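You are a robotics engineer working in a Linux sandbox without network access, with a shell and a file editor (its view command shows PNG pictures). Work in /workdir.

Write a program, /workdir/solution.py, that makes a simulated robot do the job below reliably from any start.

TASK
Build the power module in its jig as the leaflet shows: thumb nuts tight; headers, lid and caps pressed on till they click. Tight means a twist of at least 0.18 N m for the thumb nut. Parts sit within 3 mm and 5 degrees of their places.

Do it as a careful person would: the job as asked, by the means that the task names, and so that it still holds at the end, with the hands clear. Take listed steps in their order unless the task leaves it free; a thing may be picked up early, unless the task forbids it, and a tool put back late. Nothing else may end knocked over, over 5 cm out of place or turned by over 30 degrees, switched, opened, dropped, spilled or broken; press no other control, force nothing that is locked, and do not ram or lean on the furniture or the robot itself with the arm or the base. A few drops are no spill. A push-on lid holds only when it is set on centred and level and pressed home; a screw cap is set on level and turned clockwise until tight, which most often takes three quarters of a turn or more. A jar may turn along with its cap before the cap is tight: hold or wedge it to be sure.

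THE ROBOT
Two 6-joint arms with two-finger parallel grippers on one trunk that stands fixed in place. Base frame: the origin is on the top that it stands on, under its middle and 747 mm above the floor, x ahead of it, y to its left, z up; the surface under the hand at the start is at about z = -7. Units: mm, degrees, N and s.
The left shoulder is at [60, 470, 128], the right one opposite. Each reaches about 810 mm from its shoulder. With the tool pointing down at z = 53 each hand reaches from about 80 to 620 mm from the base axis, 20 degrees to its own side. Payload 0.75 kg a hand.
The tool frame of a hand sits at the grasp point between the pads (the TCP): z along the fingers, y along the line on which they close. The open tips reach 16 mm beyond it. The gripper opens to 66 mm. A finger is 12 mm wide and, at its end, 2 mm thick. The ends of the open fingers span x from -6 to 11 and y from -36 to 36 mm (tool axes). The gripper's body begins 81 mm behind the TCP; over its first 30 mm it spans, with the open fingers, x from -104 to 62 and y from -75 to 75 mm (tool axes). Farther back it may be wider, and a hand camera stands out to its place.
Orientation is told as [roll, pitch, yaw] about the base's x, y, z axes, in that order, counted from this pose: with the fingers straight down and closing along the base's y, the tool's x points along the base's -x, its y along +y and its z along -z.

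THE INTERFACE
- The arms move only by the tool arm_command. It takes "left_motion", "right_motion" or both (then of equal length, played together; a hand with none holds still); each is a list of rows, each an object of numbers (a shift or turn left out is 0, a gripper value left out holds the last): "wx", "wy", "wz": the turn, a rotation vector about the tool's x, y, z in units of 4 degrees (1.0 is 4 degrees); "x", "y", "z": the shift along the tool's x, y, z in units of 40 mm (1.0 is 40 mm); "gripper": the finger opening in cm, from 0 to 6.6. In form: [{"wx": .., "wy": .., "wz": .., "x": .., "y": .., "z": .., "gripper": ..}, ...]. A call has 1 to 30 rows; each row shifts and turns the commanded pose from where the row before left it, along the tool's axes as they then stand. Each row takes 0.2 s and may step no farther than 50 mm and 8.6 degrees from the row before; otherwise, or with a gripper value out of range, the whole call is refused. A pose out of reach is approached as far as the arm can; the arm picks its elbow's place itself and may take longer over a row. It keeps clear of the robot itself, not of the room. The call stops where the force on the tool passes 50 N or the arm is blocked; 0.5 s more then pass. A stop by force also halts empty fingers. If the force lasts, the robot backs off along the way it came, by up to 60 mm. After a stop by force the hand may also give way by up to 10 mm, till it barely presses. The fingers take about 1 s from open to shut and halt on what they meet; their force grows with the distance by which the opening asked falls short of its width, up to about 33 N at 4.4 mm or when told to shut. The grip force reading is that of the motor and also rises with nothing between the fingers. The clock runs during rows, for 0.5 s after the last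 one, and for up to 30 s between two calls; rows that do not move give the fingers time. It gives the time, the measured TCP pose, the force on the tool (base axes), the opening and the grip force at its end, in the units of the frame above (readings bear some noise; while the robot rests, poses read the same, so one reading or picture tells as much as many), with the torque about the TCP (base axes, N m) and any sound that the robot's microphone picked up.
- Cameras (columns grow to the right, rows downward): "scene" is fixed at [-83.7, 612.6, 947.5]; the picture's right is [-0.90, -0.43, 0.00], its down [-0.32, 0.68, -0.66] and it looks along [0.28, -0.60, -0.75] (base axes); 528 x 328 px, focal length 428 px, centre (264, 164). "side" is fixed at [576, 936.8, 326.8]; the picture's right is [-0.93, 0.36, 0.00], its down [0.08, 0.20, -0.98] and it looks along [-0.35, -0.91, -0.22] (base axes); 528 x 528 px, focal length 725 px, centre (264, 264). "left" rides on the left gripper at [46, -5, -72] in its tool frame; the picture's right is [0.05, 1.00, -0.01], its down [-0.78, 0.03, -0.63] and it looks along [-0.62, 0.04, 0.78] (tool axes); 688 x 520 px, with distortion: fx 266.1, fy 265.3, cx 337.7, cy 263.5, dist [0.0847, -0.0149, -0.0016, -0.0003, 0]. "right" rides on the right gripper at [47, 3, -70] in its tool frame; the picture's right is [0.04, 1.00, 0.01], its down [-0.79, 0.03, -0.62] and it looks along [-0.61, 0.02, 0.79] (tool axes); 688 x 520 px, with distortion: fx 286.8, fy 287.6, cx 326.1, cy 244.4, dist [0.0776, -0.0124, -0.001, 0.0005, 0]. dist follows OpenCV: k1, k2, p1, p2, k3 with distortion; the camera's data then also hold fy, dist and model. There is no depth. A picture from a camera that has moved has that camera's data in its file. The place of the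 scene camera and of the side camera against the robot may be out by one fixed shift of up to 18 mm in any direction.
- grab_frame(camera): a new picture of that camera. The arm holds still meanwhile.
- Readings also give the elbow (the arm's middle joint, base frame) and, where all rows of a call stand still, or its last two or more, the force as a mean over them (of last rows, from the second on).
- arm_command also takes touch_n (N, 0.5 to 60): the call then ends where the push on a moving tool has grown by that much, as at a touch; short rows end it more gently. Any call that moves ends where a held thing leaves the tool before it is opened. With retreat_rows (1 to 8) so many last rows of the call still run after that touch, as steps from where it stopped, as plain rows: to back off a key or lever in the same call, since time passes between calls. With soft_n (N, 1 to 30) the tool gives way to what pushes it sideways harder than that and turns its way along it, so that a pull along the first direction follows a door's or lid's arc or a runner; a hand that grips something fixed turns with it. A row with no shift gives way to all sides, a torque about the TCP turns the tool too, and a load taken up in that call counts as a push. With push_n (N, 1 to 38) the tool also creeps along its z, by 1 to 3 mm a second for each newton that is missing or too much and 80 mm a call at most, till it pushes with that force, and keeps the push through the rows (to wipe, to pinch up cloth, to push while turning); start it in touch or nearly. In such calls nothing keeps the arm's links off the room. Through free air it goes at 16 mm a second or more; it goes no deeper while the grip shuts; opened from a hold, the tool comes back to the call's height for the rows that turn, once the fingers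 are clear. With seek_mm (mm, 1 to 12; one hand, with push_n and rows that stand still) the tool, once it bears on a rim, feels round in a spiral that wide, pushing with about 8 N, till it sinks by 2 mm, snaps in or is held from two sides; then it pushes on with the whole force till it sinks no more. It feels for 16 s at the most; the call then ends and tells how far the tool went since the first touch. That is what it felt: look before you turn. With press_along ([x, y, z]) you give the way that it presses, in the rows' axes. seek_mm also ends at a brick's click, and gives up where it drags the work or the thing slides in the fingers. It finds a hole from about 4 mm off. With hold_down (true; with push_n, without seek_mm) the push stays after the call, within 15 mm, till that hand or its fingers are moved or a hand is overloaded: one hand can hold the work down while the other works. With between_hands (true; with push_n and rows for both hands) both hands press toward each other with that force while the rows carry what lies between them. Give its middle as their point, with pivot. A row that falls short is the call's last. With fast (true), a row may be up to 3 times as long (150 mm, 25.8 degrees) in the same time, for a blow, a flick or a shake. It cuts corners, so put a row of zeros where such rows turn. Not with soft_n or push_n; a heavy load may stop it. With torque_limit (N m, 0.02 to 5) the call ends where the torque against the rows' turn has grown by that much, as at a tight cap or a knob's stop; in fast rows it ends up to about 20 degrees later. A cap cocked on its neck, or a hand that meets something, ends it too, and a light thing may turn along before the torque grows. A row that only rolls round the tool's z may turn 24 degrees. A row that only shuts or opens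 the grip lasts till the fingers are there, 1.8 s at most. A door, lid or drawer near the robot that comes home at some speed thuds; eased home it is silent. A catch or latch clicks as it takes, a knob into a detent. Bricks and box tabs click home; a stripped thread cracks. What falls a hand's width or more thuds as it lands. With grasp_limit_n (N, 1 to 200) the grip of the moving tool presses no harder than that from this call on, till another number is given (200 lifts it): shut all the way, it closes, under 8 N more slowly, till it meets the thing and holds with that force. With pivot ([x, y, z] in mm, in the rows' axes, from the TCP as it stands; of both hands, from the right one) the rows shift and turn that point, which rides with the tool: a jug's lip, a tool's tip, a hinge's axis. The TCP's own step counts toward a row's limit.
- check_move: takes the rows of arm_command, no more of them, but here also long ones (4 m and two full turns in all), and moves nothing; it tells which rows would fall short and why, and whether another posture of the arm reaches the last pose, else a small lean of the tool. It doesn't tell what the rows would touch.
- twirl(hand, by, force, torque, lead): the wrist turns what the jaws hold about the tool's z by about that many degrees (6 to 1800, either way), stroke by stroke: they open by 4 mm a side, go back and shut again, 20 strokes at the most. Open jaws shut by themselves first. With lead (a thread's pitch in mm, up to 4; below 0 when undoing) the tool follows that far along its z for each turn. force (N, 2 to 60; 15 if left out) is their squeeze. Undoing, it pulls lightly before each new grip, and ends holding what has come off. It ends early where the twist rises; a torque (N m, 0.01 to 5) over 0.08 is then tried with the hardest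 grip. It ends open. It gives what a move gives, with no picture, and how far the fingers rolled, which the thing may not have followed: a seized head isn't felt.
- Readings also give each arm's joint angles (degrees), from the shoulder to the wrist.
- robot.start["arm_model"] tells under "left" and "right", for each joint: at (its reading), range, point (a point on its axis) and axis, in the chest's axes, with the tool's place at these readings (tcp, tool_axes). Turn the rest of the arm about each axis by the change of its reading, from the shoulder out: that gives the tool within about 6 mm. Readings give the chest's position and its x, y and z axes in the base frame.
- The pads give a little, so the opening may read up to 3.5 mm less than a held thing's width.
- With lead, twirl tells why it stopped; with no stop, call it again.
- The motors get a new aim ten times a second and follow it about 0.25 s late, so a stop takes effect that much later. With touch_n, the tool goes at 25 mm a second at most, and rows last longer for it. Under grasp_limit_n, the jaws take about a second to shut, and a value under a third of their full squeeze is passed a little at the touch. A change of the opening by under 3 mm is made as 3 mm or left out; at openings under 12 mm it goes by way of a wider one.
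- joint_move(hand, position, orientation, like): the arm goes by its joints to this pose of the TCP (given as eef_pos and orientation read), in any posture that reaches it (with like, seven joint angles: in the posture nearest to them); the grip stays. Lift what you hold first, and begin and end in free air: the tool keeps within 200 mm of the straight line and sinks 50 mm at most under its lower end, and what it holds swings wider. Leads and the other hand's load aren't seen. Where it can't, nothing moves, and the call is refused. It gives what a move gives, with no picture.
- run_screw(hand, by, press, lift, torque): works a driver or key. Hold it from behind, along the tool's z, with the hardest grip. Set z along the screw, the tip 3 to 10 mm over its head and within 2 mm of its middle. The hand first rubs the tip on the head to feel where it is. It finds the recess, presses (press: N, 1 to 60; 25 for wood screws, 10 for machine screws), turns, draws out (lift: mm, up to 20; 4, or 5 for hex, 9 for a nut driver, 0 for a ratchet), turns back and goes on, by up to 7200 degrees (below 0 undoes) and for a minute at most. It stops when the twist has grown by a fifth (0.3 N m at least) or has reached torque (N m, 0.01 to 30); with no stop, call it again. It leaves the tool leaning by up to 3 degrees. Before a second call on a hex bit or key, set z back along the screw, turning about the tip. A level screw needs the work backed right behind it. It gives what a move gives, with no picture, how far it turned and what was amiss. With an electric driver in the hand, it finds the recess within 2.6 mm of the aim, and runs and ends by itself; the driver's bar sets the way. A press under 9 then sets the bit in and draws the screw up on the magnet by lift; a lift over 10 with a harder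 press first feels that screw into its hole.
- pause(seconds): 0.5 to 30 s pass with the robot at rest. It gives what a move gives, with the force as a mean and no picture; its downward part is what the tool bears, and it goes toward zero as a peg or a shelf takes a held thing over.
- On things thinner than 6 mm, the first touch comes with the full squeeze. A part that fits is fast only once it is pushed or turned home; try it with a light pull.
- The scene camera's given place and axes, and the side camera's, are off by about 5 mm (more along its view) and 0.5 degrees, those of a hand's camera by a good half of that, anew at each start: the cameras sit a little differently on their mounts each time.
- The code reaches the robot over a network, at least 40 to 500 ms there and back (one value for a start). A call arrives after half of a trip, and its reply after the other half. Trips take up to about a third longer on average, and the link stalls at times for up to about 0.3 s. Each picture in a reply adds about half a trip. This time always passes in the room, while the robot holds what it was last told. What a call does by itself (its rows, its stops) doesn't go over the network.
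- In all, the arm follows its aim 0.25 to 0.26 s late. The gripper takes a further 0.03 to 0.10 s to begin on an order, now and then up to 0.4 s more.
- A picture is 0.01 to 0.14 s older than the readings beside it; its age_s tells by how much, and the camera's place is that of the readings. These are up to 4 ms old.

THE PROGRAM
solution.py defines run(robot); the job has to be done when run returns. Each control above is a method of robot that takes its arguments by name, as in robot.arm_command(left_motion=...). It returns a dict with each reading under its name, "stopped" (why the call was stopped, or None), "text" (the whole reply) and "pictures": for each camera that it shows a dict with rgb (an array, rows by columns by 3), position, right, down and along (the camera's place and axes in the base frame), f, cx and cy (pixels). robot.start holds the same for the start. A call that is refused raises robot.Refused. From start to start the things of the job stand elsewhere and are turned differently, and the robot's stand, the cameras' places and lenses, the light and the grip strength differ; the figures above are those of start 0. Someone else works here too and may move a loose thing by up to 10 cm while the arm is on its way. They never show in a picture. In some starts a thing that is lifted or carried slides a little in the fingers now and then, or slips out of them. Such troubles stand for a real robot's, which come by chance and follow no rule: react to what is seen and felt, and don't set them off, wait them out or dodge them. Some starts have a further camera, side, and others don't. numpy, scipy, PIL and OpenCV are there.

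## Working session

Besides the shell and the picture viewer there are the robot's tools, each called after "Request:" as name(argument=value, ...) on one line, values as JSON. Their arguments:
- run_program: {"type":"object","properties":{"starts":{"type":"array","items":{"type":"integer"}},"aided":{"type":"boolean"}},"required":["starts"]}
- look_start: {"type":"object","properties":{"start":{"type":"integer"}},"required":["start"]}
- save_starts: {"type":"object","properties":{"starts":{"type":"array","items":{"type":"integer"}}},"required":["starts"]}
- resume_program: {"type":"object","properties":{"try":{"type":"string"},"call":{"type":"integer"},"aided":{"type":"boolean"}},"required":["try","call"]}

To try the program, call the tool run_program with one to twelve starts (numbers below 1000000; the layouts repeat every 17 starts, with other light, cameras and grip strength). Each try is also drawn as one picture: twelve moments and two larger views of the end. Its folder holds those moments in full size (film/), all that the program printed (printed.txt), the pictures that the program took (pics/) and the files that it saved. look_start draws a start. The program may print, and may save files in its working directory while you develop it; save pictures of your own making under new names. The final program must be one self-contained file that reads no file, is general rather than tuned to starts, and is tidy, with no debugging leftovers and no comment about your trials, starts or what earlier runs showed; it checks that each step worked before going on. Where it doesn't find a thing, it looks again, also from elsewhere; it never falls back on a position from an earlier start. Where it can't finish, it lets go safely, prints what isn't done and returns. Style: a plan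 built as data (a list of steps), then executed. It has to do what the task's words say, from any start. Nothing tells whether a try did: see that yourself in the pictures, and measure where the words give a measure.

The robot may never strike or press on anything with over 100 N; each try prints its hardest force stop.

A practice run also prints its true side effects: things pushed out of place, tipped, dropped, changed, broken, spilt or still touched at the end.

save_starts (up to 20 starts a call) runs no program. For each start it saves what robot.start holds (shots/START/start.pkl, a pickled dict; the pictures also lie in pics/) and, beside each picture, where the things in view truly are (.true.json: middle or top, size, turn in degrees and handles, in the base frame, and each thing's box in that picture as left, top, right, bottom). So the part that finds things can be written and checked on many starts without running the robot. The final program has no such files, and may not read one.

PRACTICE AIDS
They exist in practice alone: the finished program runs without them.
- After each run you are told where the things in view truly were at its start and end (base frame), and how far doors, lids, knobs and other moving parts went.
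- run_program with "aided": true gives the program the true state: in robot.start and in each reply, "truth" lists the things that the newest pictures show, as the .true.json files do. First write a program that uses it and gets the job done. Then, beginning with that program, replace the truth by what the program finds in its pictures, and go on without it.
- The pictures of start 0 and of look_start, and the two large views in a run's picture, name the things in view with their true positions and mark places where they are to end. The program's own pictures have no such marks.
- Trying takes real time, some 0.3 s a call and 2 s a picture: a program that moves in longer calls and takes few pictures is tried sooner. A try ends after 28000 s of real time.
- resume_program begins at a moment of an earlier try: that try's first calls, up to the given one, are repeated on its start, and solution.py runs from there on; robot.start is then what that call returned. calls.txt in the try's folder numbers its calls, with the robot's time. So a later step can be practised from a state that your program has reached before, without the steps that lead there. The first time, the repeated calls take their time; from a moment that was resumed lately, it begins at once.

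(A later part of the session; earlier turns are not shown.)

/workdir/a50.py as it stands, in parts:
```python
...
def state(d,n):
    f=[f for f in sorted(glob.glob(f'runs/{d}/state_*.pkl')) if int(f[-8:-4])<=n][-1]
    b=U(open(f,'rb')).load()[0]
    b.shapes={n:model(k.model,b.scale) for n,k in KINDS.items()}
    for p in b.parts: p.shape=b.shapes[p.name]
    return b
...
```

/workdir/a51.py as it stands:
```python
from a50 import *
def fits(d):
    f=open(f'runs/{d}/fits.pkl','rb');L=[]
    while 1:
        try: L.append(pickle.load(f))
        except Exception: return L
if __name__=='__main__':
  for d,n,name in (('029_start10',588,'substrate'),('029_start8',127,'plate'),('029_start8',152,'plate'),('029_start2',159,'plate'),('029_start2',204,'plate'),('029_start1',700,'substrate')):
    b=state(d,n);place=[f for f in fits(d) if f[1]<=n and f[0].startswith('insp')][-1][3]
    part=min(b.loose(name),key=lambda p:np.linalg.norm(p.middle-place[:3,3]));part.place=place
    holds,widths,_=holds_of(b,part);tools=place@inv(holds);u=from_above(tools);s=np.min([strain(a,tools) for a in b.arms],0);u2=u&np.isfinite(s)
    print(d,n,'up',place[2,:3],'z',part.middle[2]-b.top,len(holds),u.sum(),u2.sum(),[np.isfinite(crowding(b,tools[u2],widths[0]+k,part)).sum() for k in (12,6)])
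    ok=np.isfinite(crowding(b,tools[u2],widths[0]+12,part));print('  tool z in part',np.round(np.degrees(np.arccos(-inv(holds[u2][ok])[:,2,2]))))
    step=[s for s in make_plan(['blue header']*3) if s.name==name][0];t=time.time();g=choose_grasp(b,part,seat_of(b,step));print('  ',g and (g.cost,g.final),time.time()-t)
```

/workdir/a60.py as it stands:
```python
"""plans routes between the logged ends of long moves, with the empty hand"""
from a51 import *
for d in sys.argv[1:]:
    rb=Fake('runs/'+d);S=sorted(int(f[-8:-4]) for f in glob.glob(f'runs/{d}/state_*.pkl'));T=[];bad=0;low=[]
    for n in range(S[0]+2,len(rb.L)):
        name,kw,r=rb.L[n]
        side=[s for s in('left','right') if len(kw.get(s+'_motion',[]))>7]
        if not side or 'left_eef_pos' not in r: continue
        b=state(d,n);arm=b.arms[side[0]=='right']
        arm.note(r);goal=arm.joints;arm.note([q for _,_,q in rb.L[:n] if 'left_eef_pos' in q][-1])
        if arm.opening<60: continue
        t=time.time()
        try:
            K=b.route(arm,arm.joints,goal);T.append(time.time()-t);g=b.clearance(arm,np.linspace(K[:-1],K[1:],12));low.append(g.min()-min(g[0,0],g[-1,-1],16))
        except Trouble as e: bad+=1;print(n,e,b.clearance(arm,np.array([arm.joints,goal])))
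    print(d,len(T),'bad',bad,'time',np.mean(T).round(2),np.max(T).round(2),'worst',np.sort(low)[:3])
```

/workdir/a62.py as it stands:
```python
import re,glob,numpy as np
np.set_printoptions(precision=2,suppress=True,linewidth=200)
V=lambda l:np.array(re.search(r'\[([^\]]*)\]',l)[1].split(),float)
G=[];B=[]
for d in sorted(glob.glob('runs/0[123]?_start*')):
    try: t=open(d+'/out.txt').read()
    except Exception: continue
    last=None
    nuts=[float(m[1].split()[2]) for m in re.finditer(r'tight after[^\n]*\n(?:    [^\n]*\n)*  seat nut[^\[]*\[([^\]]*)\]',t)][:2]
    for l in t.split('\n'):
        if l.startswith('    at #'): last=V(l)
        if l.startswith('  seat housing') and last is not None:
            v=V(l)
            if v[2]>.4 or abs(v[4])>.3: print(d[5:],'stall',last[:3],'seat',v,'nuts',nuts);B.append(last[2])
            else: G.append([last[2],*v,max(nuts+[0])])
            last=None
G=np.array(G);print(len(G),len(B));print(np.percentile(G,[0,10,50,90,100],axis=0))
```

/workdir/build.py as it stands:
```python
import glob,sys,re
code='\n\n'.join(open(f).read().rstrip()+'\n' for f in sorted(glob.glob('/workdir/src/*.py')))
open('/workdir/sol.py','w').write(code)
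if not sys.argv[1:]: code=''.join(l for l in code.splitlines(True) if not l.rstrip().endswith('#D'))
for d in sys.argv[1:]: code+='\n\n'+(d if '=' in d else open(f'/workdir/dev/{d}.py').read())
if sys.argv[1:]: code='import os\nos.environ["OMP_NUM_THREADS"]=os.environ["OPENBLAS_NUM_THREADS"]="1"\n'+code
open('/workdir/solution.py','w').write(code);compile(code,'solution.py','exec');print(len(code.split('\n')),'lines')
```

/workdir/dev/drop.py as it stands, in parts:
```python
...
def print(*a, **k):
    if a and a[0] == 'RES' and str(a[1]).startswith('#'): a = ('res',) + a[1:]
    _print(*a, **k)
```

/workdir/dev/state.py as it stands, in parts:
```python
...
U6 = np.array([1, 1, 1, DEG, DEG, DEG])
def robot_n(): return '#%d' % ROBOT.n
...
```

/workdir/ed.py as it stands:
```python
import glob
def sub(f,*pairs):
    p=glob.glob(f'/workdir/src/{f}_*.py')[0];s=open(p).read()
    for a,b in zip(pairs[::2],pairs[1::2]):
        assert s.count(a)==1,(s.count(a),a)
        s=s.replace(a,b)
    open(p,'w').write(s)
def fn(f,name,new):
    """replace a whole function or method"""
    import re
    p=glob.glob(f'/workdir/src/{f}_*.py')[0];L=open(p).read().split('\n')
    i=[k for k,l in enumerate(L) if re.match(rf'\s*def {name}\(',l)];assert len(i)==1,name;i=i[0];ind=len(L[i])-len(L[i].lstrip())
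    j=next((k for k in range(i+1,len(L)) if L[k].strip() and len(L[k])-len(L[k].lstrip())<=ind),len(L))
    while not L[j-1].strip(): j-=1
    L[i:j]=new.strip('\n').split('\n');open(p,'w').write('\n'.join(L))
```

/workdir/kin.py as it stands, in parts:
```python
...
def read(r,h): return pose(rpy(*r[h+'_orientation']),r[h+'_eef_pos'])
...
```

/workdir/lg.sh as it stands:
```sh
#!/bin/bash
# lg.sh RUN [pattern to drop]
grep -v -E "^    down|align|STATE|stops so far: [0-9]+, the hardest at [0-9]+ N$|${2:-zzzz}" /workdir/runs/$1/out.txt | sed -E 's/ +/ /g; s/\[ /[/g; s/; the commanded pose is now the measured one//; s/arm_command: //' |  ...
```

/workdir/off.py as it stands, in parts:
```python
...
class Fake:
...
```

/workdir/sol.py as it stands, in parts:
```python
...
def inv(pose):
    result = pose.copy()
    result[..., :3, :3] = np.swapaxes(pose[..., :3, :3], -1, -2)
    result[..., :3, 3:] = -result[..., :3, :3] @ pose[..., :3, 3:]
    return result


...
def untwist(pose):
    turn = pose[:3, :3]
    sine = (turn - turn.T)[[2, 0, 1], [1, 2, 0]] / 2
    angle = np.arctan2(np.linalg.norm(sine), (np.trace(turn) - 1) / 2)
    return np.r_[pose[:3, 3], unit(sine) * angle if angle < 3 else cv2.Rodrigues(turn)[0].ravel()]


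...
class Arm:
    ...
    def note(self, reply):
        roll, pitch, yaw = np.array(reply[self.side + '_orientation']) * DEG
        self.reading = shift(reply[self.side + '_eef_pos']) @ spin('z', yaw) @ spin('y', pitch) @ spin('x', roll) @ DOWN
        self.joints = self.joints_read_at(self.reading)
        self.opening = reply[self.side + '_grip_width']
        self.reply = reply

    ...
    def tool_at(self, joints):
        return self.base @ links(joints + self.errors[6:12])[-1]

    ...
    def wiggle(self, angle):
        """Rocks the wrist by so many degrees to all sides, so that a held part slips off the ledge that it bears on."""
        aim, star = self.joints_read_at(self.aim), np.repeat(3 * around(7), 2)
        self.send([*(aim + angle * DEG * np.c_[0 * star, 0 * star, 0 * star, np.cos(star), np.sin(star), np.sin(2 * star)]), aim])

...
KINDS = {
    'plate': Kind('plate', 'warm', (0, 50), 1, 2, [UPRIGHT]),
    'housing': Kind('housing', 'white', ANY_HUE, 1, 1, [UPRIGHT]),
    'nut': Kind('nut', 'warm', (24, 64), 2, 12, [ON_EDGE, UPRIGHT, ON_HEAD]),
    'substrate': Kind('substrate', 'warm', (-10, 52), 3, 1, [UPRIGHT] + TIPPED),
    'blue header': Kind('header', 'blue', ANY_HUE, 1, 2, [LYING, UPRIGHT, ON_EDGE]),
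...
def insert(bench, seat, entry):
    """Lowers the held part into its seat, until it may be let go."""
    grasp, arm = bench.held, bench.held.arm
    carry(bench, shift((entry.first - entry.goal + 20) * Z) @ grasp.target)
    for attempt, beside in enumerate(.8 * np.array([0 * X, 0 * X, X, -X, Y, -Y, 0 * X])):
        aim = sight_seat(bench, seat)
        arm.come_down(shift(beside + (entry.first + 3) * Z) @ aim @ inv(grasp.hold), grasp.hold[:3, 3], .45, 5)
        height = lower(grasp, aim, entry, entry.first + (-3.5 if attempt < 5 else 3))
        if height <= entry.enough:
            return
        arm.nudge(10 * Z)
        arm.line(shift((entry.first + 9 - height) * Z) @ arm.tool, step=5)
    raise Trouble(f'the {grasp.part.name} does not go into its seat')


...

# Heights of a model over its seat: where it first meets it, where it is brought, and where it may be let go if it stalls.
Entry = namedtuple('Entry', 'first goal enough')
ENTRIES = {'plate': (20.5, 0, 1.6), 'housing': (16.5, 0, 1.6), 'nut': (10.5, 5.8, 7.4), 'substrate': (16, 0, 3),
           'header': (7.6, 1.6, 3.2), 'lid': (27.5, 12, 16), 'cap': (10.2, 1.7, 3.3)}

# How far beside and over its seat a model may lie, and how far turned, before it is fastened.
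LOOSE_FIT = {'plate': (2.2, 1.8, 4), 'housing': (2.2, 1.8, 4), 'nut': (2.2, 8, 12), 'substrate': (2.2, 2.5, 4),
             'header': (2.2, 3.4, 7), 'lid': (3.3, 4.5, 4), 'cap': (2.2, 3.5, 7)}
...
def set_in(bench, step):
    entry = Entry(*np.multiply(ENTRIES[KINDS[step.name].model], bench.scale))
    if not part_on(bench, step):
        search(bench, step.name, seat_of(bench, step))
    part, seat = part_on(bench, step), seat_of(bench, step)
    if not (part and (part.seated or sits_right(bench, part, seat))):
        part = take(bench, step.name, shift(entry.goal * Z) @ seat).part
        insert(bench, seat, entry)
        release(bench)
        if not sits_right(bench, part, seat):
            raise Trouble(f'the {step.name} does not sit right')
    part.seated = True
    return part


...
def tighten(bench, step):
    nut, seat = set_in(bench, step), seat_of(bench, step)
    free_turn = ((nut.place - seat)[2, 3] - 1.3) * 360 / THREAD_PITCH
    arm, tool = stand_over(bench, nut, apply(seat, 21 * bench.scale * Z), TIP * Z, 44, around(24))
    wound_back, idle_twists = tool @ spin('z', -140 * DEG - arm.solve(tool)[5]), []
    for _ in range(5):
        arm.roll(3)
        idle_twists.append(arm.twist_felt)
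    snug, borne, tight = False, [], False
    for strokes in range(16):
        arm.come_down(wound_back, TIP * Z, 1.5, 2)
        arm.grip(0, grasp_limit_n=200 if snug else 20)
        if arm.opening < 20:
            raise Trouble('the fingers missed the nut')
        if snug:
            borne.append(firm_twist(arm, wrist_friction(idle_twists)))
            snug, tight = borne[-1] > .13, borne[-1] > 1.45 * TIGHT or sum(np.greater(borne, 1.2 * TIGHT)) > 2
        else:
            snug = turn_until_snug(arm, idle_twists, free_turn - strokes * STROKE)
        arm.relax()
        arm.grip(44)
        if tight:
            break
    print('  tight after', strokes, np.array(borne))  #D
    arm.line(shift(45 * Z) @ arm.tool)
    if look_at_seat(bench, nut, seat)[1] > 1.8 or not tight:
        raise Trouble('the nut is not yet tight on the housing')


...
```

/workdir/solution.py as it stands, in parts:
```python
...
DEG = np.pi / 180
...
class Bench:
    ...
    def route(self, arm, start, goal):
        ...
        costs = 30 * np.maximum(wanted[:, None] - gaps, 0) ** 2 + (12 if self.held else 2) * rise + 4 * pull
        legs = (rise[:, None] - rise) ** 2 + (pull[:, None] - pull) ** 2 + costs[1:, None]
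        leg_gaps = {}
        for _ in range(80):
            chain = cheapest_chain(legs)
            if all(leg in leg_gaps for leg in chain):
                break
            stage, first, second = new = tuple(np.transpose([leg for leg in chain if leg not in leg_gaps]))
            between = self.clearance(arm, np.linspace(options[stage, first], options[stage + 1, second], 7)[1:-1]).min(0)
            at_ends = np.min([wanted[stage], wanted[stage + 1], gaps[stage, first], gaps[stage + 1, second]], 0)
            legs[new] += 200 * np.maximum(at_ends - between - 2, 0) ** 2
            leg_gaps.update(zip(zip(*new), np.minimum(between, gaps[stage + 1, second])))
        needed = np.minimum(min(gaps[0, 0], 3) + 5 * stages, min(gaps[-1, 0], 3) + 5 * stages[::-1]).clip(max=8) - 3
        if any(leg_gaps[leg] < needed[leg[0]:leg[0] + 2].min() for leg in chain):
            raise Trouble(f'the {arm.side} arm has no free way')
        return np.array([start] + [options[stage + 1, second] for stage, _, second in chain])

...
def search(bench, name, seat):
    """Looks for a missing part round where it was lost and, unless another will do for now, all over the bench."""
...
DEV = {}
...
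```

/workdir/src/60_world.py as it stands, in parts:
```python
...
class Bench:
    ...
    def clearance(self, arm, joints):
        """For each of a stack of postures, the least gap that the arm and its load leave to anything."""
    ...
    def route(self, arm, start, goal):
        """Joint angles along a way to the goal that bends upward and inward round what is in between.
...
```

```bash
cd /workdir && cp -r src src_bak_1510 && cat > /tmp/e1.py <<'E'
from ed import *
sub(85,'''        if height <= entry.enough:
            return
''','''        if height <= entry.enough:
            for angle in entry.rocking:
                arm.wiggle(angle)
                print('    at', robot_n(), untwist(inv(aim) @ arm.tool @ grasp.hold) / U6, arm.reply[arm.side + '_wrist_force'], 'bedded')  #D
            return
''')
sub(90,'''# Heights of a model over its seat: where it first meets it, where it is brought, and where it may be let go if it stalls.
Entry = namedtuple('Entry', 'first goal enough')
''','''# Heights of a model over its seat: where it first meets it, where it is brought, and where it may be
# let go if it stalls. A model that can catch just short of its seat is at last rocked by these angles.
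Entry = namedtuple('Entry', 'first goal enough rocking', defaults=[()])
''',"'housing': (16.5, 0, 1.6),","'housing': (16.5, 0, 2, (.85, .6)),",
"{'plate': (2.2, 1.8, 4), 'housing': (2.2, 1.8, 4),","{'plate': (2.2, .8, 4), 'housing': (2.2, .6, 4),",
'''    entry = Entry(*np.multiply(ENTRIES[KINDS[step.name].model], bench.scale))
''','''    nominal = Entry(*ENTRIES[KINDS[step.name].model])
    entry = Entry(*np.multiply(nominal[:3], bench.scale), nominal.rocking)
''','seat)[1] > 1.8 or not tight','seat)[1] > 1.3 or not tight')
E
python3 /tmp/e1.py && F=$(python3 - <<'E'
import glob
print({int(d.split('start')[1]):(d[:3],sorted(int(f[-8:-4]) for f in glob.glob(f'runs/{d}/state_*.pkl'))[1]) for d in '032_start76 032_start72 032_start85 031_start56 031_start71'.split()})
E
); echo $F; python3 build.py log state main "DEV.update(tries=5,until=2)" "FROM=$F"
```

```text
{76: ('032', 123), 72: ('032', 124), 85: ('032', 154), 56: ('031', 127), 71: ('031', 125)}
2330 lines
```

Request:
resume_program(try="032_start76", call=123)

```text
start 76: the program ran to its end; ended at 343 s after 35 calls; force stops 0; side effects: none; picture: runs/033_start76/film.png
truly, at the start (base frame, mm): copper base plate middle [287.0, 339.0, 15.0], turned -96.0 degrees; module housing middle [448.0, 405.0, 15.0], turned -53.0 degrees; chip substrate middle [367.0, -36.0, 17.0], turned 70.0 degrees; chip substrate middle [292.0, -307.0, 23.0], turned -90.0 degrees; chip substrate middle [536.0, -197.0, 17.0], turned 9.0 degrees; thumb nut middle [384.0, -226.0, 18.0], turned 46.0 degrees; thumb nut middle [374.0, 68.0, 12.0], turned 98.0 degrees; blue signal header middle [210.0, -395.0, 3.0], turned 169.0 degrees; green signal header middle [255.0, -382.0, 3.0], turned -138.0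 degrees; yellow signal header middle [145.0, -227.0, 3.0], turned 119.0 degrees; module lid middle [258.0, 183.0, 14.0], turned 82.0 degrees; terminal cap middle [370.0, 15.0, 6.0], turned 51.0 degrees; terminal cap middle [437.0, -41.0, 6.0], turned 153.0 degrees; terminal cap middle [167.0, 30.0, 6.0], turned -145.0 degrees; leaflet middle [594.0, 76.0, 131.0], turned -95.0 degrees
truly, at the end (base frame, mm): copper base plate middle [289.0, 62.0, 25.0], turned 83.0 degrees; module housing middle [289.0, 62.0, 35.0], turned -97.0 degrees; chip substrate middle [367.0, -36.0, 17.0], turned 70.0 degrees; chip substrate middle [292.0, -307.0, 23.0], turned -90.0 degrees; chip substrate middle [536.0, -197.0, 17.0], turned 9.0 degrees; thumb nut middle [384.0, -226.0, 18.0], turned 46.0 degrees; thumb nut middle [374.0, 68.0, 12.0], turned 98.0 degrees; green signal header middle [255.0, -382.0, 3.0], turned -138.0 degrees; yellow signal header middle [145.0, -227.0, 3.0], turned 119.0 degrees; module lid middle [258.0, 183.0, 14.0], turned 82.0 degrees; terminal cap middle [370.0, 15.0, 6.0], turned 51.0 degrees; terminal cap middle [437.0, -41.0, 6.0], turned 153.0 degrees; terminal cap middle [167.0, 30.0, 6.0], turned -145.0 degrees
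RES done #158 343.1 cpu 1
```

Request:
resume_program(try="032_start72", call=124)

```text
start 72: the program ran to its end; ended at 275 s after 36 calls; force stops 0; side effects: none; picture: runs/034_start72/film.png
truly, at the start (base frame, mm): copper base plate middle [102.0, 271.0, 15.0], turned -87.0 degrees; module housing middle [229.0, 348.0, 19.0], turned -170.0 degrees; chip substrate middle [339.0, -22.0, 16.0], turned 151.0 degrees; chip substrate middle [517.0, -250.0, 16.0], turned 173.0 degrees; chip substrate middle [346.0, -332.0, 22.0], turned 9.0 degrees; thumb nut middle [85.0, -280.0, 12.0], turned 73.0 degrees; thumb nut middle [313.0, -432.0, 12.0], turned -101.0 degrees; blue signal header middle [120.0, -63.0, 3.0], turned -102.0 degrees; yellow signal header middle [196.0, -177.0, 8.0], turned -148.0 degrees; module lid middle [287.0, 81.0, 11.0], turned -154.0 degrees; terminal cap middle [465.0, -267.0, 6.0], turned 157.0 degrees; terminal cap middle [326.0, -142.0, 12.0], turned -61.0 degrees; terminal cap middle [468.0, -209.0, 6.0], turned 134.0 degrees; leaflet middle [482.0, 98.0, 132.0], turned -79.0 degrees
truly, at the end (base frame, mm): copper base plate middle [208.0, 16.0, 24.0], turned -77.0 degrees; module housing middle [207.0, 16.0, 34.0], turned -77.0 degrees; chip substrate middle [339.0, -22.0, 16.0], turned 151.0 degrees; chip substrate middle [517.0, -250.0, 16.0], turned 173.0 degrees; chip substrate middle [346.0, -332.0, 22.0], turned 9.0 degrees; thumb nut middle [85.0, -280.0, 12.0], turned 73.0 degrees; thumb nut middle [313.0, -432.0, 12.0], turned -101.0 degrees; blue signal header middle [120.0, -63.0, 3.0], turned -102.0 degrees; yellow signal header middle [196.0, -177.0, 8.0], turned -148.0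 degrees; module lid middle [287.0, 81.0, 11.0], turned -154.0 degrees; terminal cap middle [465.0, -267.0, 6.0], turned 157.0 degrees; terminal cap middle [326.0, -142.0, 12.0], turned -61.0 degrees; terminal cap middle [468.0, -209.0, 6.0], turned 134.0 degrees; leaflet middle [482.0, 98.0, 132.0], turned -79.0 degrees
RES done #160 274.7 cpu 1
```

Request:
resume_program(try="032_start85", call=154)

```text
start 85: the program ran to its end; ended at 346 s after 66 calls; force stops 0; side effects: none; picture: runs/035_start85/film.png
truly, at the start (base frame, mm): copper base plate middle [313.0, 196.0, 8.0], turned -92.0 degrees; module housing middle [199.0, 226.0, 7.0], turned 133.0 degrees; chip substrate middle [437.0, -349.0, 10.0], turned 180.0 degrees; chip substrate middle [300.0, -266.0, 16.0], turned -151.0 degrees; chip substrate middle [195.0, -455.0, 13.0], turned -128.0 degrees; thumb nut middle [427.0, -470.0, 5.0], turned -18.0 degrees; thumb nut middle [386.0, -217.0, 5.0], turned -141.0 degrees; blue signal header middle [40.0, -145.0, -4.0], turned 38.0 degrees; green signal header middle [306.0, -328.0, 2.0], turned 152.0 degrees; yellow signal header middle [0.0, -193.0, -4.0], turned 30.0 degrees; module lid middle [448.0, 82.0, 4.0], turned -96.0 degrees; terminal cap middle [59.0, -305.0, -1.0], turned -160.0 degrees; terminal cap middle [163.0, -97.0, -1.0], turned -75.0 degrees; terminal cap middle [75.0, -53.0, -1.0], turned -23.0 degrees; leaflet middle [573.0, -106.0, 125.0], turned -102.0 degrees
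truly, at the end (base frame, mm): copper base plate middle [254.0, -71.0, 18.0], turned -104.0 degrees; module housing middle [254.0, -71.0, 28.0], turned -104.0 degrees; chip substrate middle [437.0, -349.0, 10.0], turned 180.0 degrees; chip substrate middle [300.0, -266.0, 16.0], turned -151.0 degrees; chip substrate middle [195.0, -455.0, 13.0], turned -128.0 degrees; thumb nut middle [427.0, -470.0, 5.0], turned -18.0 degrees; thumb nut middle [386.0, -217.0, 5.0], turned -141.0 degrees; blue signal header middle [40.0, -145.0, -4.0], turned 38.0 degrees; green signal header middle [306.0, -328.0, 2.0], turned 152.0 degrees; yellow signal header middle [0.0, -193.0, -4.0], turned 30.0 degrees; module lid middle [448.0, 82.0, 4.0], turned -96.0 degrees; terminal cap middle [59.0, -305.0, -1.0], turned -160.0 degrees; terminal cap middle [163.0, -97.0, -1.0], turned -75.0 degrees; terminal cap middle [75.0, -53.0, -1.0], turned -23.0 degrees
RES done #220 345.8 cpu 5
```

Request:
resume_program(try="031_start56", call=127)

```text
start 56: the program ran to its end; ended at 276 s after 36 calls; force stops 0; side effects: none; picture: runs/036_start56/film.png
truly, at the start (base frame, mm): copper base plate middle [153.0, 259.0, 14.0], turned -79.0 degrees; module housing middle [266.0, 357.0, 12.0], turned 10.0 degrees; chip substrate middle [446.0, -242.0, 22.0], turned -97.0 degrees; chip substrate middle [213.0, -151.0, 16.0], turned -168.0 degrees; chip substrate middle [456.0, -385.0, 16.0], turned 132.0 degrees; thumb nut middle [311.0, -292.0, 17.0], turned 18.0 degrees; thumb nut middle [357.0, -449.0, 11.0], turned 97.0 degrees; blue signal header middle [182.0, -405.0, 2.0], turned 121.0 degrees; yellow signal header middle [500.0, -218.0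, 7.0], turned 67.0 degrees; green signal header middle [221.0, -90.0, 2.0], turned 21.0 degrees; module lid middle [269.0, 125.0, 5.0], turned -165.0 degrees; terminal cap middle [365.0, -8.0, 5.0], turned 79.0 degrees; terminal cap middle [433.0, 38.0, 5.0], turned 34.0 degrees; terminal cap middle [426.0, -11.0, 5.0], turned 50.0 degrees; leaflet middle [588.0, 68.0, 131.0], turned -79.0 degrees
truly, at the end (base frame, mm): copper base plate middle [269.0, -13.0, 25.0], turned -75.0 degrees; module housing middle [269.0, -14.0, 34.0], turned -75.0 degrees; chip substrate middle [446.0, -242.0, 22.0], turned -97.0 degrees; chip substrate middle [213.0, -151.0, 16.0], turned -168.0 degrees; chip substrate middle [456.0, -385.0, 16.0], turned 132.0 degrees; thumb nut middle [311.0, -292.0, 17.0], turned 18.0 degrees; thumb nut middle [357.0, -449.0, 11.0], turned 97.0 degrees; blue signal header middle [182.0, -405.0, 2.0], turned 121.0 degrees; yellow signal header middle [500.0, -218.0, 7.0], turned 67.0 degrees; green signal header middle [221.0, -90.0, 2.0], turned 21.0 degrees; module lid middle [269.0, 125.0, 5.0], turned -165.0 degrees; terminal cap middle [365.0, -8.0, 5.0], turned 79.0 degrees; terminal cap middle [433.0, 38.0, 5.0], turned 34.0 degrees; terminal cap middle [426.0, -11.0, 5.0], turned 50.0 degrees
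RES done #163 276.0 cpu 1
```

Request:
resume_program(try="031_start71", call=125)

```text
start 71: the program ran to its end; ended at 292 s after 41 calls; force stops 0; side effects: none; picture: runs/037_start71/film.png
truly, at the start (base frame, mm): copper base plate middle [196.0, 255.0, 11.0], turned -101.0 degrees; module housing middle [318.0, -9.0, 10.0], turned -77.0 degrees; chip substrate middle [254.0, -418.0, 13.0], turned -142.0 degrees; chip substrate middle [437.0, -268.0, 18.0], turned -34.0 degrees; chip substrate middle [217.0, -249.0, 19.0], turned 105.0 degrees; thumb nut middle [409.0, -53.0, 8.0], turned 37.0 degrees; thumb nut middle [325.0, -360.0, 14.0], turned 2.0 degrees; blue signal header middle [137.0, -251.0, -1.0], turned 52.0 degrees; green signal header middle [389.0, -445.0, -1.0], turned -108.0 degrees; yellow signal header middle [292.0, -177.0, 4.0], turned 22.0 degrees; module lid middle [341.0, 230.0, 10.0], turned -129.0 degrees; terminal cap middle [417.0, -354.0, 8.0], turned 72.0 degrees; terminal cap middle [28.0, -281.0, 2.0], turned -152.0 degrees; terminal cap middle [58.0, -89.0, 2.0], turned 160.0 degrees
truly, at the end (base frame, mm): copper base plate middle [256.0, -12.0, 21.0], turned 91.0 degrees; module housing middle [256.0, -12.0, 31.0], turned -89.0 degrees; chip substrate middle [254.0, -418.0, 13.0], turned -142.0 degrees; chip substrate middle [437.0, -268.0, 18.0], turned -34.0 degrees; chip substrate middle [217.0, -249.0, 19.0], turned 105.0 degrees; thumb nut middle [409.0, -53.0, 8.0], turned 37.0 degrees; thumb nut middle [325.0, -360.0, 14.0], turned 2.0 degrees; blue signal header middle [137.0, -251.0, -1.0], turned 52.0 degrees; green signal header middle [389.0, -445.0, -1.0],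 turned -108.0 degrees; yellow signal header middle [292.0, -177.0, 4.0], turned 22.0 degrees; module lid middle [341.0, 230.0, 10.0], turned -129.0 degrees; terminal cap middle [417.0, -354.0, 8.0], turned 72.0 degrees; terminal cap middle [28.0, -281.0, 2.0], turned -152.0 degrees; terminal cap middle [58.0, -89.0, 2.0], turned 160.0 degrees
RES done #166 291.4 cpu 1
```

```bash
cd /workdir && for d in 033_start76 034_start72 035_start85 036_start56 037_start71; do ./lg.sh $d | grep -E "^ at|seat|heard" | tail -4 | cut -c1-100; echo; done
```

```text
 at #147 [0.27 0.38 0.06 -0.09 -0.07 0.2 ] [0.6, -1.6, 5.1] 0.3
 at #148 [0.76 0.26 -0.16 0.22 -0.27 -0.1 ] [0.4, 0.1, 5.8] bedded
 at #149 [0.74 0.19 -0.26 0.32 -0.17 -0.1 ] [1.7, -0.7, 7.7] bedded
 seat housing #156 0.97 586 [0.41 0.21 0.09 -0.13 0.01 -0.14]

 at #148 [0.18 0. 0.26 0.01 -0.33 -0.02] [1.1, -2.5, 6.5] 1.8
 at #149 [0.55 -0.29 0.2 0.33 -0.41 -0.21] [2.1, -1.9, 9.5] bedded
 at #150 [0.34 -0.56 -0.1 0.43 -0.31 0. ] [2.2, -1.4, 7.4] bedded
 seat housing #158 0.91 586 [0.13 -0.26 0.09 0.21 -0.05 -0.04]

 at #208 [0.2 -0.2 1.12 -0.05 0.05 0.23] [3.7, -9.1, 10.2] 1.4
 at #209 [0.56 -0.37 0.06 -0.12 -0.17 -0.06] [3.0, -4.8, 7.1] bedded
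 at #210 [0.47 -0.23 0.06 -0.02 -0.26 0.06] [4.0, -9.9, 9.2] bedded
 seat housing #218 0.88 573 [0.1 0.29 -0.1 -0.31 -0.04 0.03]

 at #152 [0.44 -0.33 1.46 0.19 -0.16 0.11] [3.1, -4.2, 11.7] 5.6
 at #153 [-0.19 -0.11 0.2 -0.01 -0.17 0.03] [-2.4, 7.6, 8.6] bedded
 at #154 [-0.05 -0.17 0.22 -0.11 -0.26 0.34] [1.3, -0.9, 10.0] bedded
 seat housing #161 0.94 584 [0.15 0.05 0.15 -0.02 0.02 0.29]

 at #155 [-0.45 0.14 1.54 0.3 0.04 0.15] [-0.2, 3.6, 13.2] 5.8
 at #156 [-0.58 -0.5 0.04 0.01 0.24 -0.06] [-2.0, -0.9, 8.3] bedded
 at #157 [-0.95 -0.3 0.09 0.32 0.33 0.12] [-0.9, 0.6, 10.5] bedded
 seat housing #164 0.95 567 [-0.37 0.15 -0.02 -0.06 -0.12 0.05]
```

```bash
cd /workdir; ./lg.sh 032_start72 | grep -B3 -A1 "narrow #72" | cut -c1-120; ./lg.sh 032_start83 | grep -B4 -A3 "narrow #827" | cut -c1-120; cat > a63.py <<'E'
from a51 import *
d='032_start72';rb=Fake('runs/'+d);b=state(d,100);b.parts=[];b.unknown_height=55
n=73;side='left' if 'left_motion' in rb.L[n][1] else 'right';arm=b.arms[side=='right']
m=n
while rb.L[m+1][0]=='arm_command': m+=1
arm.note(rb.L[m][2]);goal=arm.joints;arm.note([q for _,_,q in rb.L[:n] if 'left_eef_pos' in q][-1])
K=b.route(arm,arm.joints,goal);print(' '.join(str(v) for v in arm.tool_at(K)[:,:3,3].round().astype(int)))
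print(b.clearance(arm,np.linspace(K[:-1],K[1:],30)).min(0).round())
F=dict(b.fixtures)
for k in F: b.fixtures={k:F[k]};print(k,b.clearance(arm,np.linspace(K[:-1],K[1:],30)).min().round(),end='; ')
E
python3 a63.py
```

```text
jig? (np.float64(0.98), 169)
RES narrow #72 34.6 -2.5 24.6
cal [206.2 18.05 -0.73 -1.33 0.94] [] 47
 inspect lid #819 0.82 2 [0.28 -0.12 -0.19 0. -0.27 -0.01]
 grasp left 5.6 True leans [2, 8] [272.13 68.24 10.73] [261.04 -41.17 48.36]
 last look #821 0.74 [-0.08 0.04 0.97 -0.44 0.41 -0.08]
 gripped #826 39.9 of 41.1 22.4 [-0.04 -0.08 0.84 -0.21 -0.2 -0.01]
RES narrow #827 1.5 -1.2 15.8
 in hand #829 0.83 171 [0.03 0.11 -0.48] [0.11 -0.5 -0.09]
 at #840 [-0.13 0.24 25.25 -0.14 0.32 0.13] [1.8, -1.4, 2.5] -0.4
 at #841 [-0.47 -0.21 19.95 -0.14 0.33 0.18] [1.1, -2.3, 3.1] -0.7
[185  34 186] [185  27 254] [ 154 -162  220] [ 147 -162  224] [ 139 -170  218] [ 131 -173  220] [ 124 -178  222] [ 117 -183  223] [ 110 -189  224] [ 104 -197  224] [  98 -205  223] [  83 -155  222] [  77 -167  220] [  72 -180  217] [  57 -150  213] [  43 -131  208] [  43 -131  208]
[20. -3. 18. 16. 25. 38. 38. 38. 38. 38. 37. 37. 38. 38. 24. 24.]
left arm 38.0; right arm 38.0; trunk -3.0; leaflet 38.0; jig 38.0; left tray 38.0; right tray 38.0; wall 38.0; 
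```

```bash
cd /workdir && cat > /tmp/e1.py <<'E'
from ed import *
sub(60,'''            between = self.clearance(arm, np.linspace(options[stage, first], options[stage + 1, second], 7)[1:-1]).min(0)
''','''            here, there = options[stage, first], options[stage + 1, second]
            samples = 5 + int(np.nan_to_num(abs(there - here)[:, :3]).max() / DEG)
            between = self.clearance(arm, np.linspace(here, there, samples)[1:-1]).min(0)
''')
E
python3 /tmp/e1.py && python3 build.py && python3 a63.py | sed -n 2p; python3 a60.py 032_start72 032_start85; python3 - <<'E'
import ast,re,collections
s=open('/workdir/solution.py').read();L=s.split('\n');t=ast.parse(s)
print('longest',sorted((len(l),i+1) for i,l in enumerate(L))[-8:],'over 125:',sum(len(l)>125 for l in L),'trailing',[i+1 for i,l in enumerate(L) if l!=l.rstrip()])
W=collections.Counter(re.findall(r'\w+',s))
names=[n.name for n in ast.walk(t) if isinstance(n,(ast.FunctionDef,ast.ClassDef))]+[n.id for n in ast.walk(t) if isinstance(n,ast.Name) and isinstance(n.ctx,ast.Store)]
print('unused',{n for n in names if W[n]==1})
for f in ast.walk(t):
    if isinstance(f,ast.FunctionDef):
        st={n.id for n in ast.walk(f) if isinstance(n,ast.Name) and isinstance(n.ctx,ast.Store)}|{a.arg for a in f.args.args};ld={n.id for n in ast.walk(f) if isinstance(n,ast.Name) and isinstance(n.ctx,ast.Load)}
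        if st-ld-{'_','self'}: print(f.name,st-ld-{'_','self'})
import builtins
print('undefined',{n.id for n in ast.walk(t) if isinstance(n,ast.Name)}-set(names)-set(dir(builtins))-{a.arg for a in ast.walk(t) if isinstance(a,ast.arg)})
print([l.strip() for l in L if re.search(r'\bprint\(|\bopen\(|DEV|snap\(|robot_n|#D',l)])
E
```

```text
2185 lines
032_start72 98 bad 0 time 0.03 0.1 worst [-0.88 -0.24 -0.24]
032_start85 101 bad 0 time 0.03 0.09 worst [-0.92 -0.62  0.  ]
longest [(134, 1195), (136, 1173), (136, 1267), (136, 1802), (139, 425), (139, 1351), (139, 1702), (143, 1692)] over 125: 27 trailing []
unused {'run', '__str__'}
undefined {'refusal', 'itertools', 'namedtuple', 'cv2', 'contextlib', 'reason', 'trouble', 'np', 'dataclass', 're'}
["print(f'{what}: {trouble}')", "print('The power module is built.')", "print(f'Given up, as {reason}. Not done:', ', '.join(map(str, to_do)))"]Traceback (most recent call last):
  File "/workdir/a63.py", line 7, in <module>
    K=b.route(arm,arm.joints,goal);print(' '.join(str(v) for v in arm.tool_at(K)[:,:3,3].round().astype(int)))
  File "/workdir/sol.py", line 948, in route
    raise Trouble(f'the {arm.side} arm has no free way')
sol.Trouble: the right arm has no free way
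```

```bash
cd /workdir && cat src/78_survey.py
```

```text
# ---------------------------------------------------------------- the first look round

LEAFLET_TILT = shift(5 * Z) @ spin('x', 60.2 * DEG)
SURVEY = ((70, 130), (260, 60), (430, 60), (500, 330), (380, 430), (270, 300), (100, 290))   # on the arm's own side
JIG_MARKS = (('white', (0, -40, 10), 300, 1500), ('white', (0, 0, BED), 3000, 8000), ('warm', (-65, -38.3, 10), 60, 300))   # with areas
HEADER_TINTS = {'blue header': (-1, 0, 1), 'green header': (-.6, 1.2, -.6), 'yellow header': (.8, .3, -1.1)}


def look_down(bench, arm, target, distance=290, slants=(0, 15, 30, 45)):
    """Takes a picture of a place from as nearly above it as the arm can; None if it can't."""
    postures = bench.viewpoints(arm, target, [distance], slants, around(8))
    if len(postures):
        eyes = (arm.tool_at(postures) @ arm.eye)[:, :3, 3]
        bench.travel(arm, postures[np.argmin(2 * angle_between(eyes - target, Z) + abs(postures - arm.joints).max(1))])
        return arm.photograph()


def jig_fits(bench, picture):
    """The jig fitted round each patch that may be its label, its block or its triangle."""
    shape, view = model('jig', bench.scale), View(picture, picture.camera)
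    edge_field = picture.edge_field(np.zeros((1, 2)), 999, 1.5)
    for colour, point, least, most in JIG_MARKS:
        for spot in spots(bench, picture, colour):
            if least < spot.area < most:
                at = picture.on_level(spot.pixel, bench.top + point[2])[0]
                guesses = shift(at) @ spin('z', np.arange(-170, -9, 4) * DEG) @ shift(np.multiply(point, -bench.scale))
                for guess in sweep(shape, guesses, view, edge_field, 6, 2):
                    found = fit(shape, guess, [view], (15, 15, 15, 4, 4, 6), (12, 9, 7, 5, 4, 3, 2, 2))
                    if found.count > 130:
                        yield found


def find_jig(bench):
    """Looks for the jig ahead of the robot; the longer that takes, the more of it may be covered."""
    targets = (190, 50), (130, 20), (250, 130), (250, -40), (150, 150), (150, -100)
    for looks, (distance, arm, (x, y)) in enumerate(itertools.product((290, 340), bench.arms, targets)):
        picture = look_down(bench, arm, np.array([x, y, bench.top]), distance)
        best = max(jig_fits(bench, picture) if picture else (), key=lambda found: found.score, default=None)
        print('jig?', best and (round(best.score, 2), best.count))  #D
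        if best and best.score > max(.7, .92 - .015 * looks):
            return best.place, picture
    raise Trouble('the jig was not found')


def likely_leaflet(bench):
    return bench.fixtures['jig'].place @ shift(220 * Y) @ LEAFLET_TILT


def find_leaflet(bench, pictures, needed):
    """The leaflet's place behind the jig, if its outline fits the pictures as well as needed."""
    shape = model('leaflet')
    x, y, turn = grid(np.arange(-100, 101, 25), np.arange(160, 296, 15), np.arange(-12, 13, 3) * DEG)
    guesses = bench.fixtures['jig'].place @ shift(np.c_[x, y, 0 * x]) @ spin('z', turn) @ LEAFLET_TILT
    views = sorted((View(picture, picture.camera, .5) for picture in pictures),
                   key=lambda view: -len(visible_edges(view, shape, likely_leaflet(bench))[0]))[:10]
    starts = [start for view in views[:4]
              for start in sweep(shape, guesses, view, view.picture.edge_field(np.zeros((1, 2)), 999, 2.5), 16)]
    for _ in range(2):
        fits = sorted((fit(shape, start, views, (20, 20, 2, 1, 1, 4), (12, 9, 7, 5, 3, 2)) for start in starts),
                      key=lambda found: -found.score)
        starts = [found.place for found in fits[:3]]
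        print('leaflet', [round(found.score, 2) for found in fits])  #D
    if fits and fits[0].score > needed:
        bench.fixtures['leaflet'] = Thing('leaflet', shape, fits[0].place)
        return fits[0].place


def headers_shown(picture, leaflet):
    """The headers from left to right, as printed under the row of three red caps; None if unclear."""
    print_ = picture.colours_at(sheet(leaflet @ shift(TOP_VIEW), 130, 80, .5)) / np.float32(picture.arm.grey)
    tint = cv2.blur(np.nan_to_num(print_ / (print_.sum(2, keepdims=True) + .3)), (15, 7))
    pitch, drop = 47, 48
    redness = tint[..., 0] - 2 * tint[..., 1]
    row_of_three = np.min([redness[:-drop, k * pitch:][:, :len(redness[0]) - 2 * pitch] for k in range(3)], 0)
    row, column = np.unravel_index(cv2.GaussianBlur(row_of_three, (0, 0), 5).argmax(), row_of_three.shape)
    tints = tint[row + drop, column + pitch * np.arange(3)] @ np.transpose(list(HEADER_TINTS.values()))
    print('caps', row, column, row_of_three[row, column], tints.ravel())  #D
    if row_of_three[row, column] > .1 and sorted(tints.argmax(1)) == [0, 1, 2] and tints.max(1).min() > .08:
        return [list(HEADER_TINTS)[k] for k in tints.argmax(1)]


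def read_leaflet(bench, pictures):
    """Finds the leaflet, and reads from it which header goes where."""
    leaflet = find_leaflet(bench, pictures, .8)
    for looks, (distance, arm) in enumerate(itertools.product((230, 290, 190), bench.arms[::-1])):
        guess = likely_leaflet(bench) if leaflet is None else leaflet
        target = apply(guess, TOP_VIEW)
        postures = bench.viewpoints(arm, target, [distance], (25, 40, 55), around(24))
        if len(postures):
            tools = arm.tool_at(postures)
            askew = angle_between((tools @ arm.eye)[:, :3, 3] - target, guess[:3, 2])
            bench.travel(arm, postures[np.argmin(2 * askew + abs(tools[:, :3, 0] @ guess[:3, 0]) + abs(postures - arm.joints).max(1) / 5)])
            pictures.append(arm.photograph())
            leaflet = find_leaflet(bench, pictures, .75 - .05 * looks) if leaflet is None else leaflet
            headers = None if leaflet is None else headers_shown(pictures[-1], leaflet)
            if headers:
                return headers
    raise Trouble('the leaflet could not be read')


def look_round(bench):
    """Calibrates both arms while they look over the whole bench; gives the pictures."""
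    for arm in bench.arms:
        arm.relax()
    room = model('room for the leaflet')
    bench.fixtures['leaflet'] = Thing('leaflet', room, shift(370 * X) @ spin('z', -90 * DEG) @ LEAFLET_TILT)
    jig, picture = find_jig(bench)
    calibration = Calibration(bench, jig)
    calibration.add(picture)
    bench.fixtures['leaflet'].place = bench.fixtures['jig'].place @ shift(165 * Y) @ LEAFLET_TILT
    bench.fixtures['wall'] = Thing('wall', model('wall'), bench.fixtures['jig'].place)
    for arm in bench.arms:
        for name in ['jig'] * 5 + [arm.side + ' tray'] * 3 + ['jig'] * 4:
            calibration.view(arm, name)
        for x, y in SURVEY:
            picture = look_down(bench, arm, np.array([x, y * arm.sign, bench.top]))
            if picture:
                calibration.add(picture)
    calibration.finish()
    bench.shapes = {name: model(kind.model, bench.scale) for name, kind in KINDS.items()}
    return calibration.pictures
```

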